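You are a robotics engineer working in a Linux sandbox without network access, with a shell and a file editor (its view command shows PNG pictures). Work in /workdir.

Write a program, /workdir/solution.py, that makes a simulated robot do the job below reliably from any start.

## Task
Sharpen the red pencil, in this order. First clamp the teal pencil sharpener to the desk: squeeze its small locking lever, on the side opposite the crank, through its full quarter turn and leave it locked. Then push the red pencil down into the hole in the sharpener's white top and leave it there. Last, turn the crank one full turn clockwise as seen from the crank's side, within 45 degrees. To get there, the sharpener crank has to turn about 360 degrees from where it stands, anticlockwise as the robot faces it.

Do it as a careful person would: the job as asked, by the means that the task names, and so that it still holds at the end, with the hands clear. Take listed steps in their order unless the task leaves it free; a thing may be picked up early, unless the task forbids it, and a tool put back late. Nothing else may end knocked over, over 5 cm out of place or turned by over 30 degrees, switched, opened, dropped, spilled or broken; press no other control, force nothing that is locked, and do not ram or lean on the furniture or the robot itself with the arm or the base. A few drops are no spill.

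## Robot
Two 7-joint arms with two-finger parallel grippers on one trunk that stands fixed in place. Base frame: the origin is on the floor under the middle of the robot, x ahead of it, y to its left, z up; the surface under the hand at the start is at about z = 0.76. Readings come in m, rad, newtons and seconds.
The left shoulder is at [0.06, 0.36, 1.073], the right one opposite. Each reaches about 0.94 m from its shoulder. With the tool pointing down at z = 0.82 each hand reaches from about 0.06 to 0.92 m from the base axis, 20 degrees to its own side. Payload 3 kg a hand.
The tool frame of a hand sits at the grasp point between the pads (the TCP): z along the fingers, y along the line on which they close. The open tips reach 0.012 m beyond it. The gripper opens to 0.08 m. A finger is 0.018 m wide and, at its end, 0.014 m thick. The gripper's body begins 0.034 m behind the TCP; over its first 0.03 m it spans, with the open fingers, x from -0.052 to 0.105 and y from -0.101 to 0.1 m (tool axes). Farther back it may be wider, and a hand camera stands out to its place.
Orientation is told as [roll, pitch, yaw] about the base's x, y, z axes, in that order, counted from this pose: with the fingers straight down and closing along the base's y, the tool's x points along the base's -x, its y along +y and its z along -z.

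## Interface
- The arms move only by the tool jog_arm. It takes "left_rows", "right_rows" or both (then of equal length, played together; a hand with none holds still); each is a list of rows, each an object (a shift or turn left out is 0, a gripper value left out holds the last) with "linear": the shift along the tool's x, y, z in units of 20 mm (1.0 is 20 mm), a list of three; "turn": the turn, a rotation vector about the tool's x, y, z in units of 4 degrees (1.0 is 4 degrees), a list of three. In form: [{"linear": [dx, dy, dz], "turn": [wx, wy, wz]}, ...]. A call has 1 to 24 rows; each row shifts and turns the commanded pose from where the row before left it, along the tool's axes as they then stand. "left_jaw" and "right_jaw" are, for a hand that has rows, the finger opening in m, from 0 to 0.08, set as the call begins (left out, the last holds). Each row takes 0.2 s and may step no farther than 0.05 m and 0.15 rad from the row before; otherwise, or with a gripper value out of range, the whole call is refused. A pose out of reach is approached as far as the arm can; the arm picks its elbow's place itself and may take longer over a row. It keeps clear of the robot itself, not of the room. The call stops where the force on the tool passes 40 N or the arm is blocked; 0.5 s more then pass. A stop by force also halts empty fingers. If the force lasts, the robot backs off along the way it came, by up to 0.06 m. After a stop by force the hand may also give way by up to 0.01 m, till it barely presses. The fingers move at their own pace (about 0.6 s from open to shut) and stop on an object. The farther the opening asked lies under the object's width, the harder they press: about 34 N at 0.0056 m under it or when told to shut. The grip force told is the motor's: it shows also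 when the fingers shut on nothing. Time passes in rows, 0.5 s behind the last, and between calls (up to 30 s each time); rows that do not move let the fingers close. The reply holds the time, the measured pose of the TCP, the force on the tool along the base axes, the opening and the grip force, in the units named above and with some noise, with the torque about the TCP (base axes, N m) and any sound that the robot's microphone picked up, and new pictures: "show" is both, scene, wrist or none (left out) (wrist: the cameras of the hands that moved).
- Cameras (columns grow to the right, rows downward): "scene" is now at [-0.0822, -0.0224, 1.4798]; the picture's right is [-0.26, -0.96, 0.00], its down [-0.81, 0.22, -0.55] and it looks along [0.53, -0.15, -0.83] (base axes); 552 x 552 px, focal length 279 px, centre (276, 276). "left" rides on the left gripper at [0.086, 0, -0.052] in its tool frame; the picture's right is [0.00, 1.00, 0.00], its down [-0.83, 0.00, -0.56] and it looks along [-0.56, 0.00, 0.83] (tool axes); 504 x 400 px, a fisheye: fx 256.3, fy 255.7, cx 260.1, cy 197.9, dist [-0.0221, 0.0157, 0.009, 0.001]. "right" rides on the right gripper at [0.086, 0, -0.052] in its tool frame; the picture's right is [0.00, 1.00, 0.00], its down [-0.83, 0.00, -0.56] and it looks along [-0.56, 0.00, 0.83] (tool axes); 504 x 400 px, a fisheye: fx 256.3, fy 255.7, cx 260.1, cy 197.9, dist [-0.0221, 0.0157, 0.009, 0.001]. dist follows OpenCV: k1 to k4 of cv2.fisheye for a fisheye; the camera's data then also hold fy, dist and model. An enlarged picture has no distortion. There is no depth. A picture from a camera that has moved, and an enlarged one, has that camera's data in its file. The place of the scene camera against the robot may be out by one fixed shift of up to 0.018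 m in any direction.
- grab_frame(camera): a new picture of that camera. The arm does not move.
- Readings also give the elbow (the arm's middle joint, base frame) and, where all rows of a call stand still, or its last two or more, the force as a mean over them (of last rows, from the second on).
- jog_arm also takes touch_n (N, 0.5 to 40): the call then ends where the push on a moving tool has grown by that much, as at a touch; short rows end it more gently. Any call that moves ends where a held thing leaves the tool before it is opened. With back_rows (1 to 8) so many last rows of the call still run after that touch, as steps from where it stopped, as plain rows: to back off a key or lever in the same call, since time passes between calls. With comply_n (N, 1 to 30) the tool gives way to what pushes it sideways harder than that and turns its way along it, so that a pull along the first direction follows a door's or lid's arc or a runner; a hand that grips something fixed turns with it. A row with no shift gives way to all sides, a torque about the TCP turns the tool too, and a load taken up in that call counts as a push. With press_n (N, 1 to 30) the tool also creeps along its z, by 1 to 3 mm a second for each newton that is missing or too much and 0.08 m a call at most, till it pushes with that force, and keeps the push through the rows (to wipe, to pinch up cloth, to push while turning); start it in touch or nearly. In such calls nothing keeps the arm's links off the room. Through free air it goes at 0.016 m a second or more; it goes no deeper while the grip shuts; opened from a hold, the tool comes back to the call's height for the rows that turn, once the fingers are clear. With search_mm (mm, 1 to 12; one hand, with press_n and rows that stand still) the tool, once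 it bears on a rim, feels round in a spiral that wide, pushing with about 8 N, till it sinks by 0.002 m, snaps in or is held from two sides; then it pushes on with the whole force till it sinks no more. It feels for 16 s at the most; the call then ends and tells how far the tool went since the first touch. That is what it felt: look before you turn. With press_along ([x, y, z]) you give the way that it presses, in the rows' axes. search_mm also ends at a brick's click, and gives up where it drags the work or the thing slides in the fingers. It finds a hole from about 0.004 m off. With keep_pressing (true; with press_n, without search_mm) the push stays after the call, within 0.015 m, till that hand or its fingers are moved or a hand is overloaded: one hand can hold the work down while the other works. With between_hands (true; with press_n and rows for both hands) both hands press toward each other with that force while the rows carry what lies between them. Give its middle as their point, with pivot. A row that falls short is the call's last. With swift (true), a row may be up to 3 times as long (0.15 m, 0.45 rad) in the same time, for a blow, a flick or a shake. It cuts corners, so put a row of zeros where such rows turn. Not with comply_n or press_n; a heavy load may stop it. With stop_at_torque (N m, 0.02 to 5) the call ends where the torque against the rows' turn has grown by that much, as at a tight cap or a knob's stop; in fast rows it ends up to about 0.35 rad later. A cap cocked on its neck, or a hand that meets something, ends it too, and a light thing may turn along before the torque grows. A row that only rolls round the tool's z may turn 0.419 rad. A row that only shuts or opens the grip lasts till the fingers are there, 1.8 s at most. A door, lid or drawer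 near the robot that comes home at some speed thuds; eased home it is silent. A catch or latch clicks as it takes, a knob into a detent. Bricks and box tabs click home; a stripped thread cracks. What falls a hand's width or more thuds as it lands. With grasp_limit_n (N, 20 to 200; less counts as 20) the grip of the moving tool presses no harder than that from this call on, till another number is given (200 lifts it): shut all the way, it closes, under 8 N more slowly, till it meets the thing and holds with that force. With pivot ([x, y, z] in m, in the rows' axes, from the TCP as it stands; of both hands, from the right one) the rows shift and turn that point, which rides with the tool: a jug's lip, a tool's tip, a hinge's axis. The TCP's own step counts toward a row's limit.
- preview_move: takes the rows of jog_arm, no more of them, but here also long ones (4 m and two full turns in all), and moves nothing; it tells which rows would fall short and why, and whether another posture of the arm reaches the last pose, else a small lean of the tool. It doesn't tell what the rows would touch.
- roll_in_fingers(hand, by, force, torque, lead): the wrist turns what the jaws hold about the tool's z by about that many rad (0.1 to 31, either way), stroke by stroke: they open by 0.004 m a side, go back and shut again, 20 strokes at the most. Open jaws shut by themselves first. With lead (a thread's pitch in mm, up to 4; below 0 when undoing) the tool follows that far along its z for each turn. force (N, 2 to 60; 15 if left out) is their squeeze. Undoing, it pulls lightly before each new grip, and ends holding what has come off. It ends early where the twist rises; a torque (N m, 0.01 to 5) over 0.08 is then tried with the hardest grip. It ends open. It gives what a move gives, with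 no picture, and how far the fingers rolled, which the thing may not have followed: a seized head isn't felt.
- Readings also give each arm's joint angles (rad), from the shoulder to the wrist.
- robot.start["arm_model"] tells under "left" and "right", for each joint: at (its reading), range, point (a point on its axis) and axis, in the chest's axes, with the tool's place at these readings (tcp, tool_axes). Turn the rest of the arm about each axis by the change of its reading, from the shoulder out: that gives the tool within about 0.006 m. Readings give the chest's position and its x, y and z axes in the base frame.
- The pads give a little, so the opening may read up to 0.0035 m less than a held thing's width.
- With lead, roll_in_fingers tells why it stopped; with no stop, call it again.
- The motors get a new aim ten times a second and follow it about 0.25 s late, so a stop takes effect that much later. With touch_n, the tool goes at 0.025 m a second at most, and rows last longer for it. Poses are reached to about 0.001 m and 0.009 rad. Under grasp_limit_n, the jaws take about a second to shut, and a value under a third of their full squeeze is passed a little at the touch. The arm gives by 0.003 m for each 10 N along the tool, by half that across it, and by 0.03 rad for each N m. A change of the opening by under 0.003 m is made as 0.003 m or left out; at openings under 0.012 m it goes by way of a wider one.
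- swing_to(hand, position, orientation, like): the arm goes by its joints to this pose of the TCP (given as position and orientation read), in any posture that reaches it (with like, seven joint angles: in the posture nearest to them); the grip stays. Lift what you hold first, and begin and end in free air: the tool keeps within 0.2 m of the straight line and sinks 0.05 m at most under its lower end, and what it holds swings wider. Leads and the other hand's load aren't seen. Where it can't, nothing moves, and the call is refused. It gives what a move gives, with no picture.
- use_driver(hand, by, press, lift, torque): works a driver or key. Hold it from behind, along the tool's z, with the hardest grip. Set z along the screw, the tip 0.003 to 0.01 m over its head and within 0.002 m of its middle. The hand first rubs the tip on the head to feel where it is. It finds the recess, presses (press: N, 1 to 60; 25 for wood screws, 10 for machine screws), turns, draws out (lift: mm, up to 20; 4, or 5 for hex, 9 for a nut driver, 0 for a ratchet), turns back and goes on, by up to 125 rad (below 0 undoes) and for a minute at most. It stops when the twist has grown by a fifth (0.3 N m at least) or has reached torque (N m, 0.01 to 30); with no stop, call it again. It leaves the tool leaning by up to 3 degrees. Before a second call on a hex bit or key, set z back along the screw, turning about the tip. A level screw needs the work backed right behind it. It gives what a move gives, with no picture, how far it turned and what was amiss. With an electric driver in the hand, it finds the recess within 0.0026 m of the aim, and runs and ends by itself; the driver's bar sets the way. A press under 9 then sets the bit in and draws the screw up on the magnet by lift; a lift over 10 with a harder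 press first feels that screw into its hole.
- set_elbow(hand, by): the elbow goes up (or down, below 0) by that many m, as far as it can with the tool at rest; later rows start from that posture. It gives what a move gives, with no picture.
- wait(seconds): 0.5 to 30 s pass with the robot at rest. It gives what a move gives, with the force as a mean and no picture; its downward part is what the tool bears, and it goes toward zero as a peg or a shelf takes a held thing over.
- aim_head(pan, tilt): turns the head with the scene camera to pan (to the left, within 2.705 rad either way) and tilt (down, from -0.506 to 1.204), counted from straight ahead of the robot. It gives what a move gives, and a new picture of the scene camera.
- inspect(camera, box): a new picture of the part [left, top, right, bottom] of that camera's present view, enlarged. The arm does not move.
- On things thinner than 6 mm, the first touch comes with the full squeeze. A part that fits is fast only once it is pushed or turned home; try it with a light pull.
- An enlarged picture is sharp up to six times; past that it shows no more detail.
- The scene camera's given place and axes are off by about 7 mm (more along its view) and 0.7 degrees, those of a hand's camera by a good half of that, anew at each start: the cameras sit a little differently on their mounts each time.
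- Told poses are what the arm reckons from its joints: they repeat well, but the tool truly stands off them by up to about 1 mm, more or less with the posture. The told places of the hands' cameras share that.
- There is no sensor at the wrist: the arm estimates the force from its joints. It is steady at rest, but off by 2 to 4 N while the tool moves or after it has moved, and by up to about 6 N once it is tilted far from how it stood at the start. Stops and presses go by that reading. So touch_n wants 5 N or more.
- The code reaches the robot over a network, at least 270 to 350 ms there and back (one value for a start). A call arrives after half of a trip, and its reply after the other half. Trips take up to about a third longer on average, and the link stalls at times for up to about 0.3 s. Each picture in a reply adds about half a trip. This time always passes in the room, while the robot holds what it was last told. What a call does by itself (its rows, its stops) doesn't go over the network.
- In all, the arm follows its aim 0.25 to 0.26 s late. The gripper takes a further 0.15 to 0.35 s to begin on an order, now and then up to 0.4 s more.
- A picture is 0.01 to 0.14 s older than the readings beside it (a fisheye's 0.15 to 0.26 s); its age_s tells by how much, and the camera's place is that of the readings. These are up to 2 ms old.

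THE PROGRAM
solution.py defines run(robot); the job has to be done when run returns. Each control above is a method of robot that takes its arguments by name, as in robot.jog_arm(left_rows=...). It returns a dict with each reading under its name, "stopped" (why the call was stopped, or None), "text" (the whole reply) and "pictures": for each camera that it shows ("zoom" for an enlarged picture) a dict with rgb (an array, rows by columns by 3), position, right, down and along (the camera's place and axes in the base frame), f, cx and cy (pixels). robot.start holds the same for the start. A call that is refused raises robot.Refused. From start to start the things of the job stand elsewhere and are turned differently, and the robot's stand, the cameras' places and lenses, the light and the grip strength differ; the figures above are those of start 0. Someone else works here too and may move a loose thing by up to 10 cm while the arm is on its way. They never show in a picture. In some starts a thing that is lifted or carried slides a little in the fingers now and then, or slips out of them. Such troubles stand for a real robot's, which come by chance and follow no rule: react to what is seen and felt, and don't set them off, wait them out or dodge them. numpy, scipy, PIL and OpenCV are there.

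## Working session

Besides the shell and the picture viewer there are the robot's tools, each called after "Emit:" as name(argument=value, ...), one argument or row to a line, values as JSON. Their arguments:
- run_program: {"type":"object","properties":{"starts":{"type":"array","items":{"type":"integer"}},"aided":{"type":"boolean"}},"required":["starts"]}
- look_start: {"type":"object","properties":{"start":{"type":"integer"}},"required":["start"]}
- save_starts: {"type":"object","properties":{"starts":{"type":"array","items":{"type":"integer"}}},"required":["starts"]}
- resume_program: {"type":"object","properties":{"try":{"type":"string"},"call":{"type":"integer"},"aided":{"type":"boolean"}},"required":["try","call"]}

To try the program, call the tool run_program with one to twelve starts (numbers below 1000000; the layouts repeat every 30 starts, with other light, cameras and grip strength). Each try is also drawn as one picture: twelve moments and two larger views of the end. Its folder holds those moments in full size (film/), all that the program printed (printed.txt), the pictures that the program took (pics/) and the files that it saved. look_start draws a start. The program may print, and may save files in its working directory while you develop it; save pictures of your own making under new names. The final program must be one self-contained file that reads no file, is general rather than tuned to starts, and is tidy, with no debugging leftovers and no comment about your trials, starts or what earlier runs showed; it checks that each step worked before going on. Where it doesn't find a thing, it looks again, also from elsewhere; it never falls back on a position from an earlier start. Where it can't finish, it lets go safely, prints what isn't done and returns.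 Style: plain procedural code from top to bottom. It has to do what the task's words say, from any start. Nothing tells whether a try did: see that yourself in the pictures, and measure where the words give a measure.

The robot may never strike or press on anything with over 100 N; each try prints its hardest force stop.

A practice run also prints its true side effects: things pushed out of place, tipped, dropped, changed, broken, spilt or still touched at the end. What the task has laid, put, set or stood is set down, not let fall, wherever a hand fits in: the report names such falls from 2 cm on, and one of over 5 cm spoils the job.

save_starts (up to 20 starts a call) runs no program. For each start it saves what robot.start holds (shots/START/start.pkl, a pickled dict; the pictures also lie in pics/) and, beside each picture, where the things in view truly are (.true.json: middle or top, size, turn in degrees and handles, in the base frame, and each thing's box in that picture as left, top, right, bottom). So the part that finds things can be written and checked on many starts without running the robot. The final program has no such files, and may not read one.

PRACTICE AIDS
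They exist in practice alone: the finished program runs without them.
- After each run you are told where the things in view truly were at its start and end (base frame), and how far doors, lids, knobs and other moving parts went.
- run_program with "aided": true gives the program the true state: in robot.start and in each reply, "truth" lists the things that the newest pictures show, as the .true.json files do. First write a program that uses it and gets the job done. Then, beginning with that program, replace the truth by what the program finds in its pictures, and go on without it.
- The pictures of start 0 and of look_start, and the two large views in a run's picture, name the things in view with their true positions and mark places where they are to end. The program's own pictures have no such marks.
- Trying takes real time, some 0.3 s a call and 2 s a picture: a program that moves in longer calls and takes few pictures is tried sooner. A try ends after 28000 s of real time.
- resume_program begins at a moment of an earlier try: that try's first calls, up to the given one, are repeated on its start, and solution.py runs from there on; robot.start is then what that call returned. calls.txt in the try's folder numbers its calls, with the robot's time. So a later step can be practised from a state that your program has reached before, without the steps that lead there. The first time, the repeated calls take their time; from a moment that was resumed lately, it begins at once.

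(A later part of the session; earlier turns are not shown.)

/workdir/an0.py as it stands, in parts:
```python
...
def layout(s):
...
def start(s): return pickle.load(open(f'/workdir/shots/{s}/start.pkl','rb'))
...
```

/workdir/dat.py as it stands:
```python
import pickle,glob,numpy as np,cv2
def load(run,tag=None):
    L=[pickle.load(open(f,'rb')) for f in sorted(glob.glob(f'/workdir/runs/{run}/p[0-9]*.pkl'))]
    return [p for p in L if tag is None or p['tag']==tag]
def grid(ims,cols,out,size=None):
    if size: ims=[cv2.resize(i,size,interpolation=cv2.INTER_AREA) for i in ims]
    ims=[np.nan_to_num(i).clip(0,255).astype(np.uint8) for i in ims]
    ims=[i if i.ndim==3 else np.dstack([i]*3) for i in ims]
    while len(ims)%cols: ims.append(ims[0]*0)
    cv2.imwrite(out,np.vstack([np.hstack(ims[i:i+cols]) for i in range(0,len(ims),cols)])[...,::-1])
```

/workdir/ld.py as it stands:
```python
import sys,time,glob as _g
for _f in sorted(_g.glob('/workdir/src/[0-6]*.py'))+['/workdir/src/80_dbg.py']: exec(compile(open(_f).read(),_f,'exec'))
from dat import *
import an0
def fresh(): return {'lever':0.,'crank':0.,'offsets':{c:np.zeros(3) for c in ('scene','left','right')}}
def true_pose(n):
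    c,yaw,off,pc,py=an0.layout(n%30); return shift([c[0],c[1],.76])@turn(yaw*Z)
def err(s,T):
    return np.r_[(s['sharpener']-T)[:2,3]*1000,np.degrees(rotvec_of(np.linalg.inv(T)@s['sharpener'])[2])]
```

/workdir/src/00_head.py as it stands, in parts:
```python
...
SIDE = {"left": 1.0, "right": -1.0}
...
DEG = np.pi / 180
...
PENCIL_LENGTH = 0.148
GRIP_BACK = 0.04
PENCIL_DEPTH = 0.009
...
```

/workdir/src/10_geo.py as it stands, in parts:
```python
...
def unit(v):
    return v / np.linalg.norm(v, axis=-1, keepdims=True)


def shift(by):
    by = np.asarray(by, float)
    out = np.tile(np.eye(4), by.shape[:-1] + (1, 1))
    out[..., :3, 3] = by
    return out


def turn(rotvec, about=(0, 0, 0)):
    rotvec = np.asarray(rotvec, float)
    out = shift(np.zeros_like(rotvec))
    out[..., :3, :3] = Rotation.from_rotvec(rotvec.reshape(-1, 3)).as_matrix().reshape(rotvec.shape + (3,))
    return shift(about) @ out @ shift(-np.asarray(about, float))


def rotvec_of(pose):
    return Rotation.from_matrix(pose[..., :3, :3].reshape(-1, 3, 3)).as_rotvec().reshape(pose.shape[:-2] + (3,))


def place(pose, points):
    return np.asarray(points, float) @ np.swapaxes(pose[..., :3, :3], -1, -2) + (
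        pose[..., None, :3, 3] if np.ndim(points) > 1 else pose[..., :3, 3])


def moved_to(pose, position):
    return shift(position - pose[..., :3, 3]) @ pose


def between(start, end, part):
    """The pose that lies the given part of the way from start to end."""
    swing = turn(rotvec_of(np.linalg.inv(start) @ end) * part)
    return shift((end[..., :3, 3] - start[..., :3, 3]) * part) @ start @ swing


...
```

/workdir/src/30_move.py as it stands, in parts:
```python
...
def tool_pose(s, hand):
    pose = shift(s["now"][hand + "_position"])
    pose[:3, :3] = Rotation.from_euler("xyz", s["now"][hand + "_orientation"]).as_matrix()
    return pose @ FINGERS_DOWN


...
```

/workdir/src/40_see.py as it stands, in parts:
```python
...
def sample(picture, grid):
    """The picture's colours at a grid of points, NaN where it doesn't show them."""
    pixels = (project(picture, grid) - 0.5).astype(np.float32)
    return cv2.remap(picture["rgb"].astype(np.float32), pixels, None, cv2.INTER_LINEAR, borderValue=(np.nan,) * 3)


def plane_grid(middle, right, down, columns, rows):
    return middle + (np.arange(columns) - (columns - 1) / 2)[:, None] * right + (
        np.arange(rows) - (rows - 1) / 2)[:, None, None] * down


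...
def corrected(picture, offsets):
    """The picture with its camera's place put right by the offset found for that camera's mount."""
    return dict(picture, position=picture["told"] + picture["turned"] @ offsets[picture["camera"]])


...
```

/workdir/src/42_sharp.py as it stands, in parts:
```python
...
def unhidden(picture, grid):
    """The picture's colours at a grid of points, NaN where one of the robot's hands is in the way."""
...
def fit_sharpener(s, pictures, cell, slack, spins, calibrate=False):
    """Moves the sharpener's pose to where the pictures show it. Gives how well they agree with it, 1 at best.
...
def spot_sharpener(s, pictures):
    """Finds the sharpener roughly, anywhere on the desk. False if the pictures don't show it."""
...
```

View /workdir/v/a.png

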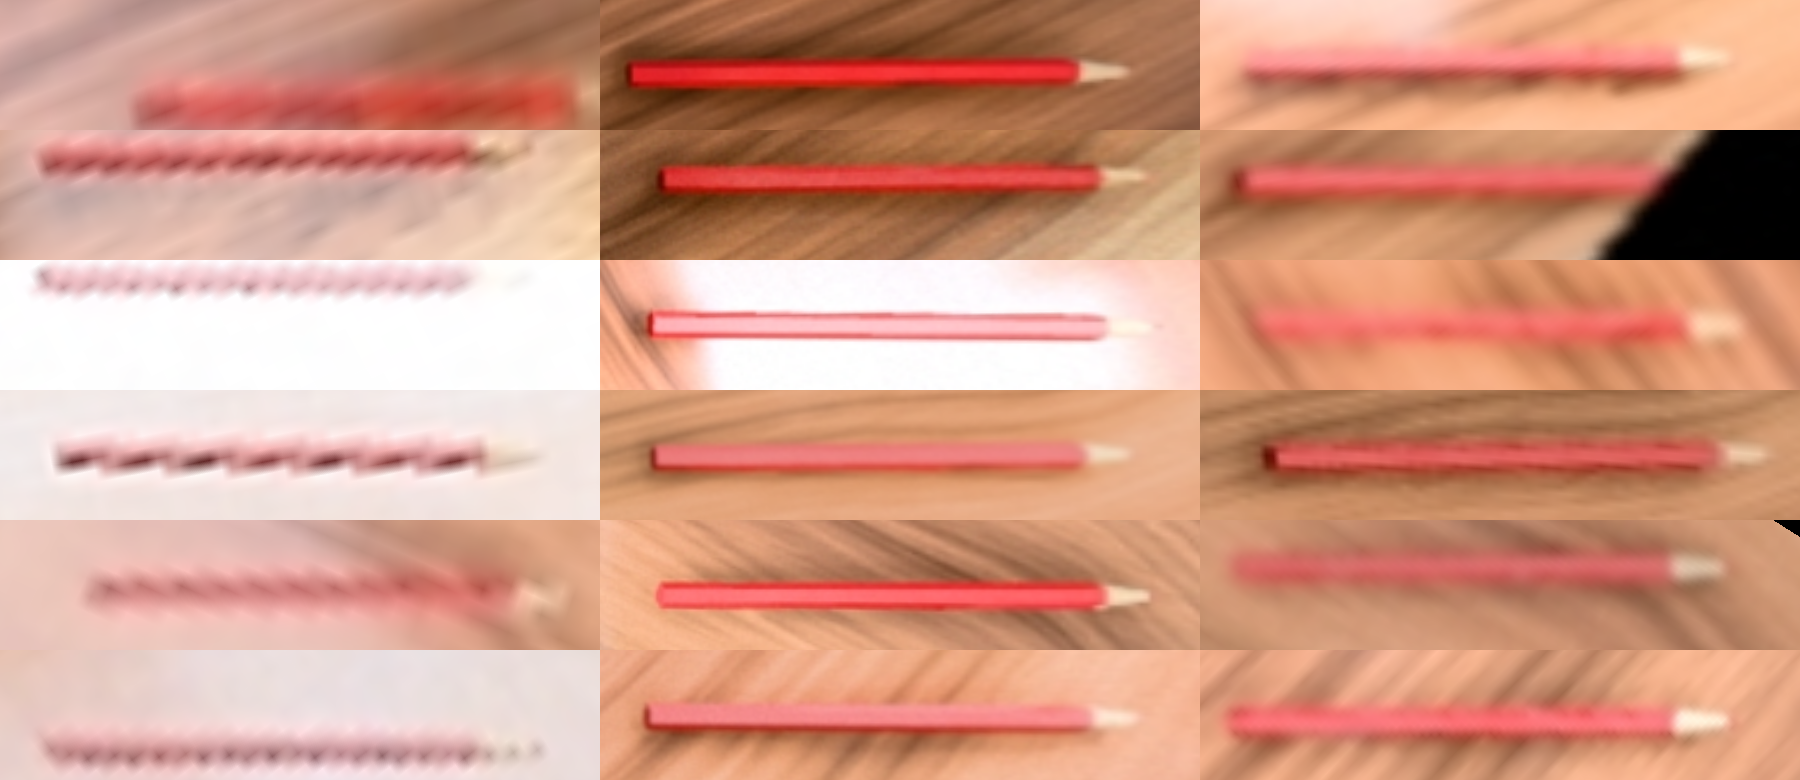

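```bash
cd /workdir; cat > src/46_pencil.py <<'EOF'
# ---------------------------------------------------------------- seeing the pencil

def red_ridges(colours, cell):
    """How much redder than its surroundings each pixel is, counting only what is as thin as a pencil."""
    red = cv2.GaussianBlur(np.nan_to_num(colours @ np.float32([1, -2, 1])), (0, 0), 0.001 / cell)
    return cv2.morphologyEx(red, cv2.MORPH_TOPHAT, cv2.getStructuringElement(cv2.MORPH_ELLIPSE, (int(0.016 / cell) | 1,) * 2))


def red_line(picture, plane, reach, angles, avoid=()):
    """The likeliest place for the pencil's red part in the xy of the plane: its strength and its pose."""
    cell = 0.0015
    grid = plane_grid(plane[:3, 3], cell * plane[:3, 0], cell * plane[:3, 1], *[int(2 * r / cell) for r in reach])
    ridges = np.minimum(red_ridges(unhidden(picture, grid), cell), 80)
    for pose in avoid:
        ridges[np.linalg.norm(grid - pose[:3, 3], axis=-1) < 0.06] = 0
    window = plane_grid(np.zeros(3), cell * X, cell * Y, 115, 115)
    options = []
    for angle in np.array(angles) * DEG:
        along, across, _ = np.abs(np.moveaxis(place(turn(-angle * Z), window), -1, 0))
        kernel = (across < 0.003) * (2.0 * (along < RED_LENGTH / 2) - (along < 0.085)) - 0.25 * (
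            (np.abs(across - 0.012) < 0.003) & (along < RED_LENGTH / 2))
        response = cv2.filter2D(ridges, -1, kernel / (kernel > 0).sum(), borderType=cv2.BORDER_CONSTANT)
        options.append((response.max(), angle, response.argmax()))
    strength, angle, index = max(options)
    return strength, moved_to(plane @ turn(angle * Z), grid.reshape(-1, 3)[index])


def trace(picture, line):
    """Sets a line found by red_line exactly on the red. Gives its pose and where along its x the red is seen."""
    cell = 0.0005
    along, across = np.arange(-200, 201) * cell, np.arange(-40, 41) * cell
    for _ in range(2):
        grid = plane_grid(line[:3, 3], cell * line[:3, 0], cell * line[:3, 1], len(along), len(across))
        ridges = red_ridges(unhidden(picture, grid), cell) * (np.abs(across) < 0.009)[:, None]
        level = np.percentile(ridges.max(0), 70)
        red = ndimage.binary_opening(ridges[34:47].mean(0) > max(0.35 * level, 20), np.ones(10))
        if red.sum() < 40:
            break
        weights = np.clip(ridges[:, red] / ridges[:, red].max(0) - 0.3, 0, 0.3)
        middles = across @ weights / weights.sum(0)
        slope, offset = least_squares(lambda v: v[0] * along[red] + v[1] - middles, [0, 0], loss="cauchy", f_scale=0.0005).x
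        line = line @ shift(offset * Y) @ turn(slope * Z)
    return line, along[red]


def cone_contrast(picture, line):
    """How much the place beyond the red's +x end looks like a point of bare wood."""
    grid = plane_grid(place(line, (RED_LENGTH / 2 + 0.007, 0, 0)), 0.001 * line[:3, 0], 0.001 * line[:3, 1], 7, 19)
    colours = sample(picture, grid).mean(1)
    steps = colours[8:11].mean(0) - np.array([colours[:4].mean(0), colours[-4:].mean(0)])
    return np.nan_to_num(max(steps[:, 1].min(), 2 * (steps[:, 1] - steps[:, 2]).min()))


def lying_pencil(pictures, near):
    """The pose of the pencil on the desk near a place, x toward its point; None if it isn't seen there."""
    lines, lead = [], 0
    for picture in pictures:
        line, red = trace(picture, red_line(picture, shift(near[:3, 3]), (0.13, 0.13), range(0, 180, 3))[1])
        dbg_list.append((len(red) * 0.5, np.ptp(red) * 1000 if len(red) else 0))  #DBG
        if len(red) > 220 and abs(np.ptp(red) - RED_LENGTH) < 0.012:
            line = line @ shift((red[0] + red[-1]) / 2 * X)
            if lines and line[:3, 0] @ lines[0][:3, 0] < 0:
                line = line @ turn(np.pi * Z)
            lead += cone_contrast(picture, line) - cone_contrast(picture, line @ turn(np.pi * Z))
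            lines.append(line)
    dbg_list.append(float(lead))  #DBG
    if not lines:
        return None, 0
    line = between(lines[0], lines[-1], 0.5) @ turn(np.pi * (lead < 0) * Z)
    return line @ shift((PENCIL_LENGTH - RED_LENGTH) / 2 * X), abs(lead)


def upright_pencil(picture, middle):
    """The pencil that stands about upright near a place, as the picture shows it in a plane that faces it.

    Gives the lower and the upper end of its red, or None.
    """
    facing = unit((middle - picture["position"]) * (1, 1, 0))
    plane = shift(middle)
    plane[:3, :3] = np.transpose([Z, np.cross(facing, Z), facing])
    line, red = trace(picture, red_line(picture, plane, (0.11, 0.06), range(-36, 37, 3))[1])
    return place(line, np.outer(red[[0, -1]], X)) if len(red) > 120 else None


EOF
sed -i 's/^GRIP_BACK/RED_LENGTH = 0.132\nGRIP_BACK/' src/00_head.py; echo "dbg_list=[]" >> src/80_dbg.py
cat > t5.py <<'EOF'
from ld import *
def perr(P,n):
    c,yaw,off,pc,py=an0.layout(n%30); T=shift([*pc[:2],.764])@turn(py*Z); D=np.linalg.inv(T)@P
    return np.r_[D[:2,3]*1000,np.degrees(rotvec_of(D)[2])]
for n in (31,44,68,54,36,59):
    L=load(f'016_start{n}'); s=fresh(); P=[p for p in L if p['tag']=='sharp']
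    spot_sharpener(s,[p for p in L if p['tag']=='map'][::4]); fit_sharpener(s,P,0.0015,0.015,np.arange(-9,10,3),True)
    t=time.time(); st,line=red_line(L[0],shift([.5,-.05,.764]),(.35,.55),range(0,180,4)); t=time.time()-t
    dbg_list.clear(); pen,lead=lying_pencil([corrected(p,s['offsets']) for p in L if p['tag']=='pencil'],line)
    print(n,f'{st:.0f} {t:.1f}s',perr(line,n),pen is not None and perr(pen,n),dbg_list)
for n in range(30):
    st=an0.start(n); out=[]
    for c,p in st['pictures'].items():
        p=dict(p,camera=c,arms={h:(tool_pose({'now':st},h),None,.08) for h in SIDE})
        k,line=red_line(p,shift([.5,-.05,.764]),(.35,.55),range(0,180,4)); e=np.linalg.norm(perr(line,n)[:2])
        o=f'{c[0]} {k:3.0f} {e:4.0f}'
        if e<40:
            pen,lead=lying_pencil([p],line); o+=' none' if pen is None else f' {lead:3.0f}{"!" if abs(perr(pen,n)[2])>20 else " "}'
        out.append(o.ljust(16))
    print(n,'|'.join(out))
EOF
python t5.py
```

```text
31 36 0.7s [ 16.56 -11.05 179.  ] [0.87 1.01 0.43] [(137.5, np.float64(137.0)), -74.91699981689453]
44 46 0.6s [ -13.46   11.79 -178.  ] [-0.47 -0.74  0.24] [(132.5, np.float64(132.0)), -45.029380798339844]
68 38 0.7s [ -12.64   13.66 -180.  ] [-0.03 -0.42 -0.39] [(138.0, np.float64(137.5)), -45.15168762207031]
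54 39 0.6s [ -10.25    0.3  -179.  ] [-1.77  0.72  0.32] [(130.5, np.float64(130.0)), -39.949493408203125]
36 24 0.7s [-1.12 -2.51 -2.  ] [-0.83  0.04 -0.1 ] [(134.0, np.float64(133.5)), 62.06938171386719]
59 23 0.6s [-11.44 -10.53 180.  ] [-0.29  0.05 -0.44] [(135.0, np.float64(134.5)), -30.611099243164062]
0 s  51    4  26  |r  67   19 none |l  70   21 none 
1 s  49  729      |r  62   12  22  |l  53   11   8! 
2 s  55   11  25  |r  19  258      |l  62   17   2  
3 s  43   15  37  |r  46   10  46  |l  56   12 none 
4 s  50   12  52  |r  76   13  42  |l  75   10  56  
5 s  67   14  93  |r   9  491      |l  40  463      
6 s  39   10  12  |r  74    9  48  |l  61   15  51  
7 s  32   13  41  |r  75   12  72  |l  23  665      
8 s  32    8  15  |r  61   10  46  |l  76    8  49  
9 s  52   14  17  |r  12  378      |l  76   13   7  
10 s  34   33   4  |r  74   16  51  |l  58   11  12  
11 s  38    7  17  |r  48   25 none |l  44  351      
12 s  43    3  27  |r  43   46      |l  19  753      
13 s  25   21  26  |r  76    3  74  |l  65    4 none 
14 s  52    7  32  |r  34  390      |l  73   16  17! 
15 s  59   15  46  |r  25  212      |l  27  680      
16 s  67   26  37  |r  15  435      |l  21  449      
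17 s  38   13  17  |r  74   10 143  |l  57    8   4  
18 s  34    6  25  |r  23  436      |l  73    7  46  
19 s  45   21  28  |r  51   18 none |l  39  596      
20 s  57    8  15  |r  16  360      |l  61    9 none 
21 s  49    7  22  |r  38    9 none |l  17  619      
22 s  36   25   2  |r  27  569      |l  20  508      
23 s  49   42      |r  16  512      |l  73    9  35  
24 s  34   17   5  |r  43   51      |l  75    1  50  
25 s  37   14  88  |r  36    7 132  |l  37  360      
26 s  73   10  55  |r  20  250      |l  43   44      
27 s  36    2  19  |r  24  431      |l  28  545      
28 s  67   30   3  |r  34  486      |l  54  459      
29 s  23   11 none |r  77   15  71  |l  77    4  36  
```

```bash
cd /workdir && ls && cat build.sh && wc -l src/* && cat src/00_head.py src/10_geo.py
```

```text
__pycache__
an0.py
an1.py
an2.py
an3.py
an4.py
build.sh
dat.py
ld.py
lib0.py
meas.py
meas2.py
mont.py
mp.py
o1.txt
o2.txt
pics
prof.py
runs
shots
solution.py
src
start0
t1.py
t2.py
t3.py
t4.py
t5.py
tab.py
v
zm.py
#!/bin/bash
# build.sh aided | dev | final
cd /workdir/src
case $1 in
 aided) cat 00_head.py 10_geo.py 20_plan.py 30_move.py 60_job.py 80_dbg.py 90_aided.py > ../solution.py;;
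 dev) cat 00_head.py 10_geo.py 20_plan.py 30_move.py 4*.py 5*.py 60_job.py 80_dbg.py $2 > ../solution.py;;
 final) cat 00_head.py 10_geo.py 20_plan.py 30_move.py 4*.py 5*.py 60_job.py | grep -v '#DBG' > ../solution.py;;
esac
python -m py_compile ../solution.py && wc -l ../solution.py
   75 src/00_head.py
   72 src/10_geo.py
  239 src/20_plan.py
   74 src/30_move.py
   68 src/40_see.py
  129 src/42_sharp.py
   43 src/44_map.py
   84 src/46_pencil.py
  206 src/60_job.py
   23 src/80_dbg.py
   29 src/90_aided.py
   29 src/91_collect.py
 1071 total
"""Clamp the pencil sharpener, put the red pencil in and turn the crank once.

The sharpener's frame has its origin under the middle of its foot, x toward the
crank and z up. Poses are 4 x 4 matrices in the base frame unless said otherwise.
"""
import functools
import itertools

import cv2
import numpy as np
from scipy import ndimage, spatial
from scipy.optimize import least_squares
from scipy.spatial.transform import Rotation

SIDE = {"left": 1.0, "right": -1.0}
OTHER = {"left": "right", "right": "left"}
X, Y, Z = np.eye(3)
DEG = np.pi / 180
FINGERS_DOWN = np.diag([-1.0, 1.0, -1.0, 1.0])
DESK_Z = 0.76
CAMERA_AT = np.array([0.086, 0.0, -0.052])
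CAMERA_AXES = np.array([[0.0, 1.0, 0.0], [-0.8264, 0.0, -0.5631], [-0.5631, 0.0, 0.8264]])
CAMERA_DIP = 55.7
WRIST_AT = np.array([0.0, 0.0, -0.2])
FINGER_END = np.array([0.0, 0.0, 0.012])
BALL = 0.05
WAY = 10
PARK = {"left": (0.38, 0.31, 1.12), "right": (0.38, -0.42, 1.12)}
CREEP, SLOW, MEDIUM, FAST = (0.004, 0.06), (0.008, 0.06), (0.02, 0.1), (0.04, 0.14)
MAP_CORNER, MAP_CELL, MAP_SHAPE = np.array([0.15, -0.7, 0.75]), 0.008, (110, 175, 72)

HOLE_MOUTH = np.array([0.0, 0.0, 0.12])
SHARPENER_MIDDLE = np.array([0.0, 0.0, 0.06])
HOLE_DEPTH = 0.035
LEVER_HUB = np.array([-0.049, 0.0, 0.022])
LEVER_ARM = 0.032
CRANK_HUB = np.array([0.061, 0.0, 0.068])
CRANK_ARM = 0.036
STROKE = 30 * DEG
PENCIL_LENGTH = 0.148
RED_LENGTH = 0.132
GRIP_BACK = 0.04
PENCIL_DEPTH = 0.009
HOVER = 0.02

# Solids are given as middle, half sizes and the axis that they are round about (None for a box).
FOOT = ((0, 0, 0.003), (0.052, 0.052, 0.003), 2)
BODY = ((0, 0, 0.045), (0.0305, 0.0335, 0.039), None)
CAP = ((0, 0, 0.0975), (0.031, 0.031, 0.0135), 2)
CROWN = ((0, 0, 0.115), (0.023, 0.023, 0.005), 2)
KNOB = ((0, -0.043, 0.032), (0.006, 0.009, 0.006), 1)
TAB = ((-0.049, 0, 0.054), (0.008, 0.003, 0.008), None)
SHAFT = ((0.038, 0, 0.068), (0.007, 0.007, 0.007), 0)
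WEB = ((0.043, 0, 0.086), (0.0015, 0.005, 0.023), None)
HANDLE = ((0.0612, 0, 0.104), (0.0168, 0.0073, 0.0073), 0)
STANDING_PENCIL = ((0, 0, 0.18), (0.01, 0.01, 0.06), 2)
STEM = ((-0.042, 0, 0.036), (0.0015, 0.004, 0.016), None)
TRAY = ((0, -0.0335, 0.0325), (0.026, 0.001, 0.0165), None)
TEAL, WHITE, BLACK, STEEL = (1, 0, 0), (0, 1, 0), (0, 0, 1), (0, 0, 0)
PAINTED = [(FOOT, BLACK), (BODY, TEAL), (CAP, WHITE), (CROWN, WHITE), (TRAY, WHITE), (KNOB, WHITE), (SHAFT, STEEL)]
HOUSING = [FOOT, BODY, CAP, CROWN, KNOB, SHAFT]
HAND = [
    ((0, 0, -0.071), (0.019, 0.102, 0.037), None),
    ((-0.041, 0, -0.064), (0.011, 0.018, 0.019), None),
    ((0.092, 0, -0.068), (0.018, 0.013, 0.018), None),
    ((0.05, 0, -0.081), (0.03, 0.005, 0.012), None),
    ((0, 0, -0.135), (0.046, 0.046, 0.03), 2),
    ((0, 0, -0.127), (0.02, 0.1, 0.02), None),
]


class Upset(Exception):
    """Something did not go as planned, so the step has to be begun again."""


# ---------------------------------------------------------------- geometry

def unit(v):
    return v / np.linalg.norm(v, axis=-1, keepdims=True)


def shift(by):
    by = np.asarray(by, float)
    out = np.tile(np.eye(4), by.shape[:-1] + (1, 1))
    out[..., :3, 3] = by
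    return out


def turn(rotvec, about=(0, 0, 0)):
    rotvec = np.asarray(rotvec, float)
    out = shift(np.zeros_like(rotvec))
    out[..., :3, :3] = Rotation.from_rotvec(rotvec.reshape(-1, 3)).as_matrix().reshape(rotvec.shape + (3,))
    return shift(about) @ out @ shift(-np.asarray(about, float))


def rotvec_of(pose):
    return Rotation.from_matrix(pose[..., :3, :3].reshape(-1, 3, 3)).as_rotvec().reshape(pose.shape[:-2] + (3,))


def place(pose, points):
    return np.asarray(points, float) @ np.swapaxes(pose[..., :3, :3], -1, -2) + (
        pose[..., None, :3, 3] if np.ndim(points) > 1 else pose[..., :3, 3])


def moved_to(pose, position):
    return shift(position - pose[..., :3, 3]) @ pose


def between(start, end, part):
    """The pose that lies the given part of the way from start to end."""
    swing = turn(rotvec_of(np.linalg.inv(start) @ end) * part)
    return shift((end[..., :3, 3] - start[..., :3, 3]) * part) @ start @ swing


def fingers(opening):
    return [solid for side in (-1, 1) for solid in (
        ((0, side * (opening / 2 + 0.007), 0.002), (0.009, 0.007, 0.010), None),
        ((0, side * (opening / 2 + 0.016), -0.022), (0.011, 0.010, 0.012), None))]


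def skin(solids, spacing):
    """Points spread over the surfaces of the solids."""
    points = []
    for middle, half, axis in solids:
        grid = np.stack(np.meshgrid(*[np.linspace(-1, 1, 2 + int(2 * h / spacing)) for h in half]), -1).reshape(-1, 3)
        grid = grid[np.abs(grid).max(axis=1) == 1]
        if axis is not None:
            across = np.arange(3) != axis
            grid[:, across] /= np.maximum(np.linalg.norm(grid[:, across], axis=1, keepdims=True), 1)
        points.append(grid * half + middle)
    return np.concatenate(points)


def distance_to(solids, points):
    """The signed distance from each point to the nearest of the solids."""
    nearest = np.inf
    for middle, half, axis in solids:
        off = [np.abs(points[..., k] - middle[k]) for k in range(3)]
        if axis is None:
            out = [off[k] - half[k] for k in range(3)]
        else:
            out = [off[axis] - half[axis], np.hypot(off[axis - 1], off[axis - 2]) - half[axis - 1]]
        outside = np.sqrt(sum(np.maximum(d, 0) ** 2 for d in out))
        nearest = np.minimum(nearest, outside + np.minimum(np.maximum.reduce(out), 0))
    return nearest
```

```bash
cd /workdir && cat src/20_plan.py src/30_move.py
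```

```text
# ---------------------------------------------------------------- choosing arm poses

def joints_of(s, hand):
    return np.array(s["now"][hand + "_joint angles"])


def arm_chain(s, hand, joints):
    """The joints' points and axes and the tool's pose at these joint angles."""
    model = s["arms"][hand]
    frame = s["chest"] @ shift(np.zeros(joints.shape[:-1] + (3,)))
    points, axes = [], []
    for k, (point, axis) in enumerate(zip(model["point"], model["axis"])):
        points.append(place(frame, point))
        axes.append(frame[..., :3, :3] @ axis)
        frame = frame @ turn(np.multiply.outer(joints[..., k] - model["at"][k], axis), point)
    tool = shift(model["tcp"])
    tool[:3, :3] = np.transpose(model["tool_axes"])
    return np.stack(points, -2), np.stack(axes, -2), frame @ tool


def arm_body(s, hand, joints):
    """The tool's pose, and the middles of balls of BALL radius that cover the arm from elbow to flange."""
    points, axes, tool = arm_chain(s, hand, joints)
    elbow, wrist = points[..., 3, :], points[..., 4, :]
    plate = -SIDE[hand] * 0.07 * axes[..., 5, :]
    balls = [place(tool, (0, 0, -0.17)), place(tool, (0, 0, -0.215)), wrist, wrist + plate]
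    balls += [wrist + (elbow - wrist) * part + plate * bulge
              for part, bulge in ((0.25, 1), (0.5, 0.7), (0.5, 0), (0.75, 0), (1, 0.8), (1, -0.8))]
    return tool, np.stack(balls, -2)


def travel(hand, start, goals, steps):
    """Paths to the goals on which the wrist goes straight and the hand spins the way its last joint allows."""
    def split(pose):
        lean = pose @ FINGERS_DOWN
        spin = np.arctan2(lean[..., 1, 0] - lean[..., 0, 1], lean[..., 0, 0] + lean[..., 1, 1])
        spin = SIDE[hand] * ((SIDE[hand] * spin + 260 * DEG) % (2 * np.pi) - 260 * DEG)
        spin = np.multiply.outer(spin, Z)
        return np.concatenate([place(pose, WRIST_AT), rotvec_of(lean @ turn(-spin)), spin], -1)[..., None, :]

    mix = split(start) + (split(goals) - split(start)) * (np.arange(1, steps + 1) / steps)[:, None]
    return shift(mix[..., :3]) @ turn(mix[..., 3:6]) @ turn(mix[..., 6:]) @ FINGERS_DOWN @ shift(-WRIST_AT)


def follow(s, hand, paths):
    """Joint angles along each path, elbow up, coming from the present ones; and how far each pose is missed."""
    low, high = np.transpose(s["arms"][hand]["range"])
    joints = np.tile(joints_of(s, hand), (len(paths), 1))
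    lead_in = travel(hand, arm_chain(s, hand, joints[0])[2], paths[:, 0], 4)
    angles, misses = [], []
    for goal in np.swapaxes(np.concatenate([lead_in, paths], 1), 0, 1):
        for _ in range(4):
            points, axes, tool = arm_chain(s, hand, joints)
            error = np.concatenate([goal[:, :3, 3] - tool[:, :3, 3], 0.2 * rotvec_of(goal @ np.linalg.inv(tool))], 1)
            jac = np.concatenate([np.cross(axes, tool[:, None, :3, 3] - points), 0.2 * axes], 2)
            drift = -0.3 * joints * (np.arange(7) == 2)
            pull = np.linalg.solve(np.swapaxes(jac, 1, 2) @ jac + 1e-4 * np.eye(6),
                                   (error - np.einsum("nj,njk->nk", drift, jac))[..., None])
            joints = np.clip(joints + np.clip((jac @ pull)[..., 0] + drift, -0.4, 0.4), low, high)
        angles.append(joints)
        misses.append(np.linalg.norm(error, axis=1))
    return np.stack(angles[4:], 1), np.stack(misses[4:], 1)


def lack(value, wanted, least):
    """0 where the value is as wanted, 1 where it is down to the least that will do."""
    return (np.maximum(wanted - value, 0) / (wanted - least)) ** 2


def arms_cost(tool, balls, other_tool, other_balls):
    """The cost of two arms coming near each other, given their tools' poses and their balls."""
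    solids = HAND + [((0, 0, -0.011), (0.011, 0.03, 0.023), None)]
    gaps = [distance_to(solids, place(np.linalg.inv(other_tool) @ tool, skin(solids, 0.05))) + 0.015,
            distance_to(solids, place(np.linalg.inv(other_tool), balls)) - BALL,
            distance_to(solids, place(np.linalg.inv(tool), other_balls)) - BALL,
            np.linalg.norm(balls[..., None, :] - other_balls[..., None, :, :], axis=-1).min(-1) - 2 * BALL]
    return lack(np.min([gap.min(-1) for gap in gaps], axis=0), 0.055, 0.025)


def room_gap(s, points):
    """How far the points are from the things that were mapped on the desk."""
    cells = np.clip(((points - MAP_CORNER) / MAP_CELL).astype(int), 0, np.array(MAP_SHAPE) - 1)
    return s["room"][cells[..., 0], cells[..., 1], cells[..., 2]]


def rate(s, hand, paths, carried=()):
    """The cost of each path, under about 1 where it is safe, and the joint angles along it.

    It counts reach, joint limits, the sharpener, the desk, the other things on it and the other arm.
    """
    joints, miss = follow(s, hand, paths)
    low, high = np.transpose(s["arms"][hand]["range"])
    shell = skin(HAND + list(carried), 0.016)
    inward = np.linalg.inv(s["sharpener"])
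    other = arm_body(s, OTHER[hand], joints_of(s, OTHER[hand]))
    worst = 0
    for step in range(paths.shape[1]):
        tools, angles = paths[:, step], joints[:, step]
        points, balls = place(tools, shell), arm_body(s, hand, angles)[1]
        worst = np.maximum(worst, [
            lack(-miss[:, step], -0.001, -0.004),
            lack(np.minimum(angles - low, high - angles).min(-1), 0.45, 0.08),
            lack(angles[:, 3], 1.2, 0.6),
            lack(distance_to(s["solids"], place(inward @ tools, shell)).min(-1), 0.012, 0.004),
            lack(distance_to(s["solids"], place(inward, balls)).min(-1) - BALL, 0.03, 0.005),
            lack(points[..., 2].min(-1) - DESK_Z, 0.03, 0.012),
            lack(balls[..., 2].min(-1) - BALL - DESK_Z, 0.13, 0.06),
            arms_cost(tools, balls, *other),
            lack(room_gap(s, points).min(-1), 0.04, 0.015),
            lack(room_gap(s, balls).min(-1) - BALL, 0.07, 0.03)])
    s["costs"] = worst  #DBG
    return worst.sum(0), joints


def best_routes(s, hand, works, bias=0, carried=(), keep=12):
    """The cheapest of these series of poses, each with a way to it from where the hand is.

    Gives their costs, their poses and the joint angles along them, the cheapest first.
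    """
    bias = np.zeros(len(works)) + bias
    best = np.argsort(rate(s, hand, works, carried)[0] + bias)[:keep]
    start = arm_chain(s, hand, joints_of(s, hand))[2]
    paths = []
    for offset in np.array([(0, 0, 0.07), (0, 0.13, 0.03), (-0.08, 0.16, 0.02), (-0.1, 0, 0.05)]) * (1, SIDE[hand], 1):
        way = [shift(offset * part) @ works[best, :1] for part in (2 / 3, 1 / 3)]
        paths.append(np.concatenate([travel(hand, start, shift(offset) @ works[best, 0], WAY - 2), *way, works[best]], 1))
    paths = np.concatenate(paths)
    cost, joints = rate(s, hand, paths, carried)
    cost = cost + np.tile(bias[best], 4) + np.repeat([0, 0.05, 0.1, 0.05], len(best))
    order = cost.reshape(4, -1).argmin(0) * len(best) + np.arange(len(best))
    order = order[np.argsort(cost[order])]
    s["costs"] = s["costs"][:, order]  #DBG
    return cost[order], paths[order], joints[order]


def supposing(s, hand=None, joints=None, **changes):
    """A copy of the state in which an arm stands elsewhere or something else is changed."""
    now = dict(s["now"], **({hand + "_joint angles": joints} if hand else {}))
    return dict(s, now=now, **changes)


def leaning(roll, pitch, yaw):
    """Tool poses for all mixes of these degrees: fingers down, pitched, spun, then rolled about x."""
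    roll, pitch, yaw = np.transpose(list(itertools.product(roll, pitch, yaw)))[..., None] * DEG
    return turn(roll * X) @ turn(yaw * Z) @ turn(pitch * Y) @ FINGERS_DOWN


def hold_works():
    """In the sharpener's frame: ways to take it by its cap, from poised to round the cap."""
    grips = shift((0, 0, 0.101)) @ leaning([0], [-60, -45, -30, -15, 15, 30], range(0, 360, 20))
    return np.stack([grips @ shift(-back * Z) for back in (0.06, 0.03, 0)], 1)


def lever_work(tool):
    """In the sharpener's frame: shut fingers come down beside the lever's tab and push it over."""
    tool = tool @ shift(-FINGER_END)
    points = place(tool, skin(fingers(0)[::2], 0.002))
    outward = min(-0.002, 0.012 - points[:, 0].max())
    poses = []
    for angle in np.linspace(0, 90, 7) * DEG:
        local = place(turn(-angle * X), points) + outward * X
        reach = -local[(np.abs(local[:, 0]) < 0.008) & (np.abs(local[:, 2]) < 0.008), 1].min()
        poses.append(shift(LEVER_HUB + place(turn(angle * X), (outward, 0.003 + reach, LEVER_ARM))) @ tool)
    beside = shift(0.008 * Y) @ poses[0]
    return np.array([shift(0.03 * Z - 0.015 * X) @ beside, beside] + poses)


@functools.cache
def lever_works():
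    tools = np.concatenate([leaning([-20, 0, 20], [-24, -32, -40, -50], range(-60, 61, 15)),
                            leaning([-20, 0, 20], [32, 42, 52], range(135, 226, 15))])
    works = np.array([lever_work(tool) for tool in tools])
    return works[distance_to(HOUSING, place(works, skin(HAND + fingers(0), 0.008))).min(axis=(1, 2)) > 0.004]


def lever_routes(s, hand):
    works = lever_works()
    return best_routes(s, hand, s["sharpener"] @ works, 0.5 * np.abs(works[:, 0, 1, 2]))


def lever_choice(s):
    """The cheapest way to hold the sharpener with one hand and push its lever with the other.

    Gives the cost, the pushing hand and the holding hand's route.
    """
    options = []
    for hand in SIDE:
        push_costs, _, push_joints = lever_routes(s, hand)
        hold_costs, holds, hold_joints = best_routes(s, OTHER[hand], s["sharpener"] @ hold_works(), 0, fingers(0.08), 40)
        pusher = arm_body(s, hand, push_joints[:, None, WAY - 3::5])
        holder = arm_body(s, OTHER[hand], hold_joints[None, :, -1:])
        costs = push_costs[:, None] + hold_costs + arms_cost(*pusher, *holder).max(-1)
        options.append((costs.min(), hand, holds[costs.min(0).argmin()]))
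    return min(options, key=lambda option: option[0])


def stroke_works(angle, sweep, camera_outside):
    """In the sharpener's frame: ways to hold the crank's handle at this angle and go on with it by sweep.

    The handle doesn't spin, so the hand turns along as far as the handle would else roll out of the fingers.
    """
    rolls = range(-60, 61, 15)
    tools = leaning(rolls, range(30, 61, 10), [0]) if camera_outside else leaning(rolls, range(-38, 5, 7), [180])
    twist = sweep * abs(np.sin(angle + sweep / 2))
    return np.stack([shift(place(turn(-(angle + sweep * part) * X, CRANK_HUB), CRANK_HUB + (0.01, 0, CRANK_ARM)))
                     @ turn(twist * (0.5 - part) * X) @ tools @ shift(-0.003 * Z) for part in (0, 1 / 3, 2 / 3, 1)], 1)


def crank_choice(s):
    """The hand, and the way round that it is held, for which the worst stroke of the crank is cheapest."""
    s = supposing(s, solids=HOUSING + [STANDING_PENCIL])
    options = []
    for hand, camera_outside in itertools.product(SIDE, (False, True)):
        works = np.concatenate([stroke_works(k * STROKE, STROKE, camera_outside) for k in (0, 2, 4, 5, 6, 7, 9)])
        costs = rate(s, hand, s["sharpener"] @ works[:, ::3])[0].reshape(7, -1)
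        options.append((costs.min(1).max(), hand, camera_outside))
    return min(options)


def clear_of_handle(s):
    """The shift that takes open fingers off the crank's handle."""
    return shift(s["sharpener"][:3, :3] @ (0.02, 0, 0.03))


def handle_routes(s, hand, sweep, camera_outside):
    """Ways to the crank's handle for a first stroke."""
    works = s["sharpener"] @ stroke_works(s["crank"], sweep, camera_outside)
    return best_routes(s, hand, np.concatenate([clear_of_handle(s) @ works[:, :1], works], 1))


def next_stroke(s, hand, sweep, camera_outside):
    """The cheapest stroke from where the crank stands, with no more change of hold than is worth while."""
    works = s["sharpener"] @ stroke_works(s["crank"], sweep, camera_outside)
    change = np.linalg.norm(rotvec_of(np.linalg.inv(tool_pose(s, hand)) @ works[:, 0]), axis=1)
    costs = rate(s, hand, works)[0] + 0.3 * change + 10 * (change > 65 * DEG)
    s["costs"] = s["costs"][:, np.argsort(costs)]  #DBG
    return works[costs.argmin()]


# ---------------------------------------------------------------- moving

def call(s, control, **arguments):
    reply = getattr(s["robot"], control)(**arguments)
    s["now"] = {**s["now"], **reply}
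    return reply


def tool_pose(s, hand):
    pose = shift(s["now"][hand + "_position"])
    pose[:3, :3] = Rotation.from_euler("xyz", s["now"][hand + "_orientation"]).as_matrix()
    return pose @ FINGERS_DOWN


def grip_width(s, hand):
    return s["now"][hand + "_grip_width"]


def jog(s, hand, path, pace=SLOW, jaw=None, **options):
    """Plays the path, whose first pose stands for the hand's present aim. False if the arm was stopped."""
    rows = []
    for start, end in zip(path[:-1], path[1:]):
        step = np.linalg.inv(start) @ end
        count = 1 + int(max(np.linalg.norm(step[:3, 3]) / pace[0], np.linalg.norm(rotvec_of(step)) / pace[1]))
        for k in range(count):
            row = np.linalg.inv(between(start, end, k / count)) @ between(start, end, (k + 1) / count)
            rows.append({"linear": (row[:3, 3] / 0.02).tolist(), "turn": (rotvec_of(row) / (4 * DEG)).tolist()})
    if jaw is not None:
        options[hand + "_jaw"] = jaw
    for first in range(0, len(rows), 24):
        if call(s, "jog_arm", **{hand + "_rows": rows[first:first + 24]}, **options)["stopped"]:
            dbg(s, "stopped", hand, s["now"]["stopped"], s["now"][hand + "_contact_force"])  #DBG
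            return False
    return True


def go(s, hand, poses, pace=SLOW, jaw=None, **options):
    """Takes the hand through these poses in free air."""
    if not jog(s, hand, [tool_pose(s, hand), *poses], pace, jaw, **options):
        raise Upset(f"the {hand} arm was stopped on its way: {s['now']['stopped']}")


def stand(s, hand, rows, jaw=None, **options):
    """Rows without motion, to work the fingers or to press."""
    return jog(s, hand, [np.eye(4)] * (rows + 1), jaw=jaw, **options)


def press_down(s, hand, force, rows, **options):
    return stand(s, hand, rows, press_n=force, press_along=(-tool_pose(s, hand)[2, :3]).tolist(), **options)


def park(s, hand, jaw=None):
    """Takes the hand from free air to its resting place and puts the elbow back up."""
    rest = shift(PARK[hand]) @ FINGERS_DOWN
    go(s, hand, travel(hand, tool_pose(s, hand), rest, 8), FAST, jaw)
    if abs(joints_of(s, hand)[2]) > 0.35:
        like = follow(s, hand, np.array([[rest] * 3]))[0][0, -1]
        dbg(s, "swing", hand, joints_of(s, hand), like)  #DBG
        call(s, "swing_to", hand=hand, position=list(PARK[hand]), orientation=[0, 0, 0], like=like.tolist())


def arrive(s, hand, route, jaw=None):
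    """Goes along a route's way and on to the first pose of its work."""
    go(s, hand, route[:WAY - 2], FAST, jaw)
    go(s, hand, route[WAY - 2:WAY + 1], MEDIUM)
    dbg(s, "arrived", hand, joints_of(s, hand), (tool_pose(s, hand) - route[WAY])[:3, 3] * 1000)  #DBG


def leave(s, hand, route):
    """Goes back along a route from the first pose of its work, and to rest."""
    go(s, hand, route[WAY - 3:WAY + 1][::-1], MEDIUM)
    park(s, hand)
```

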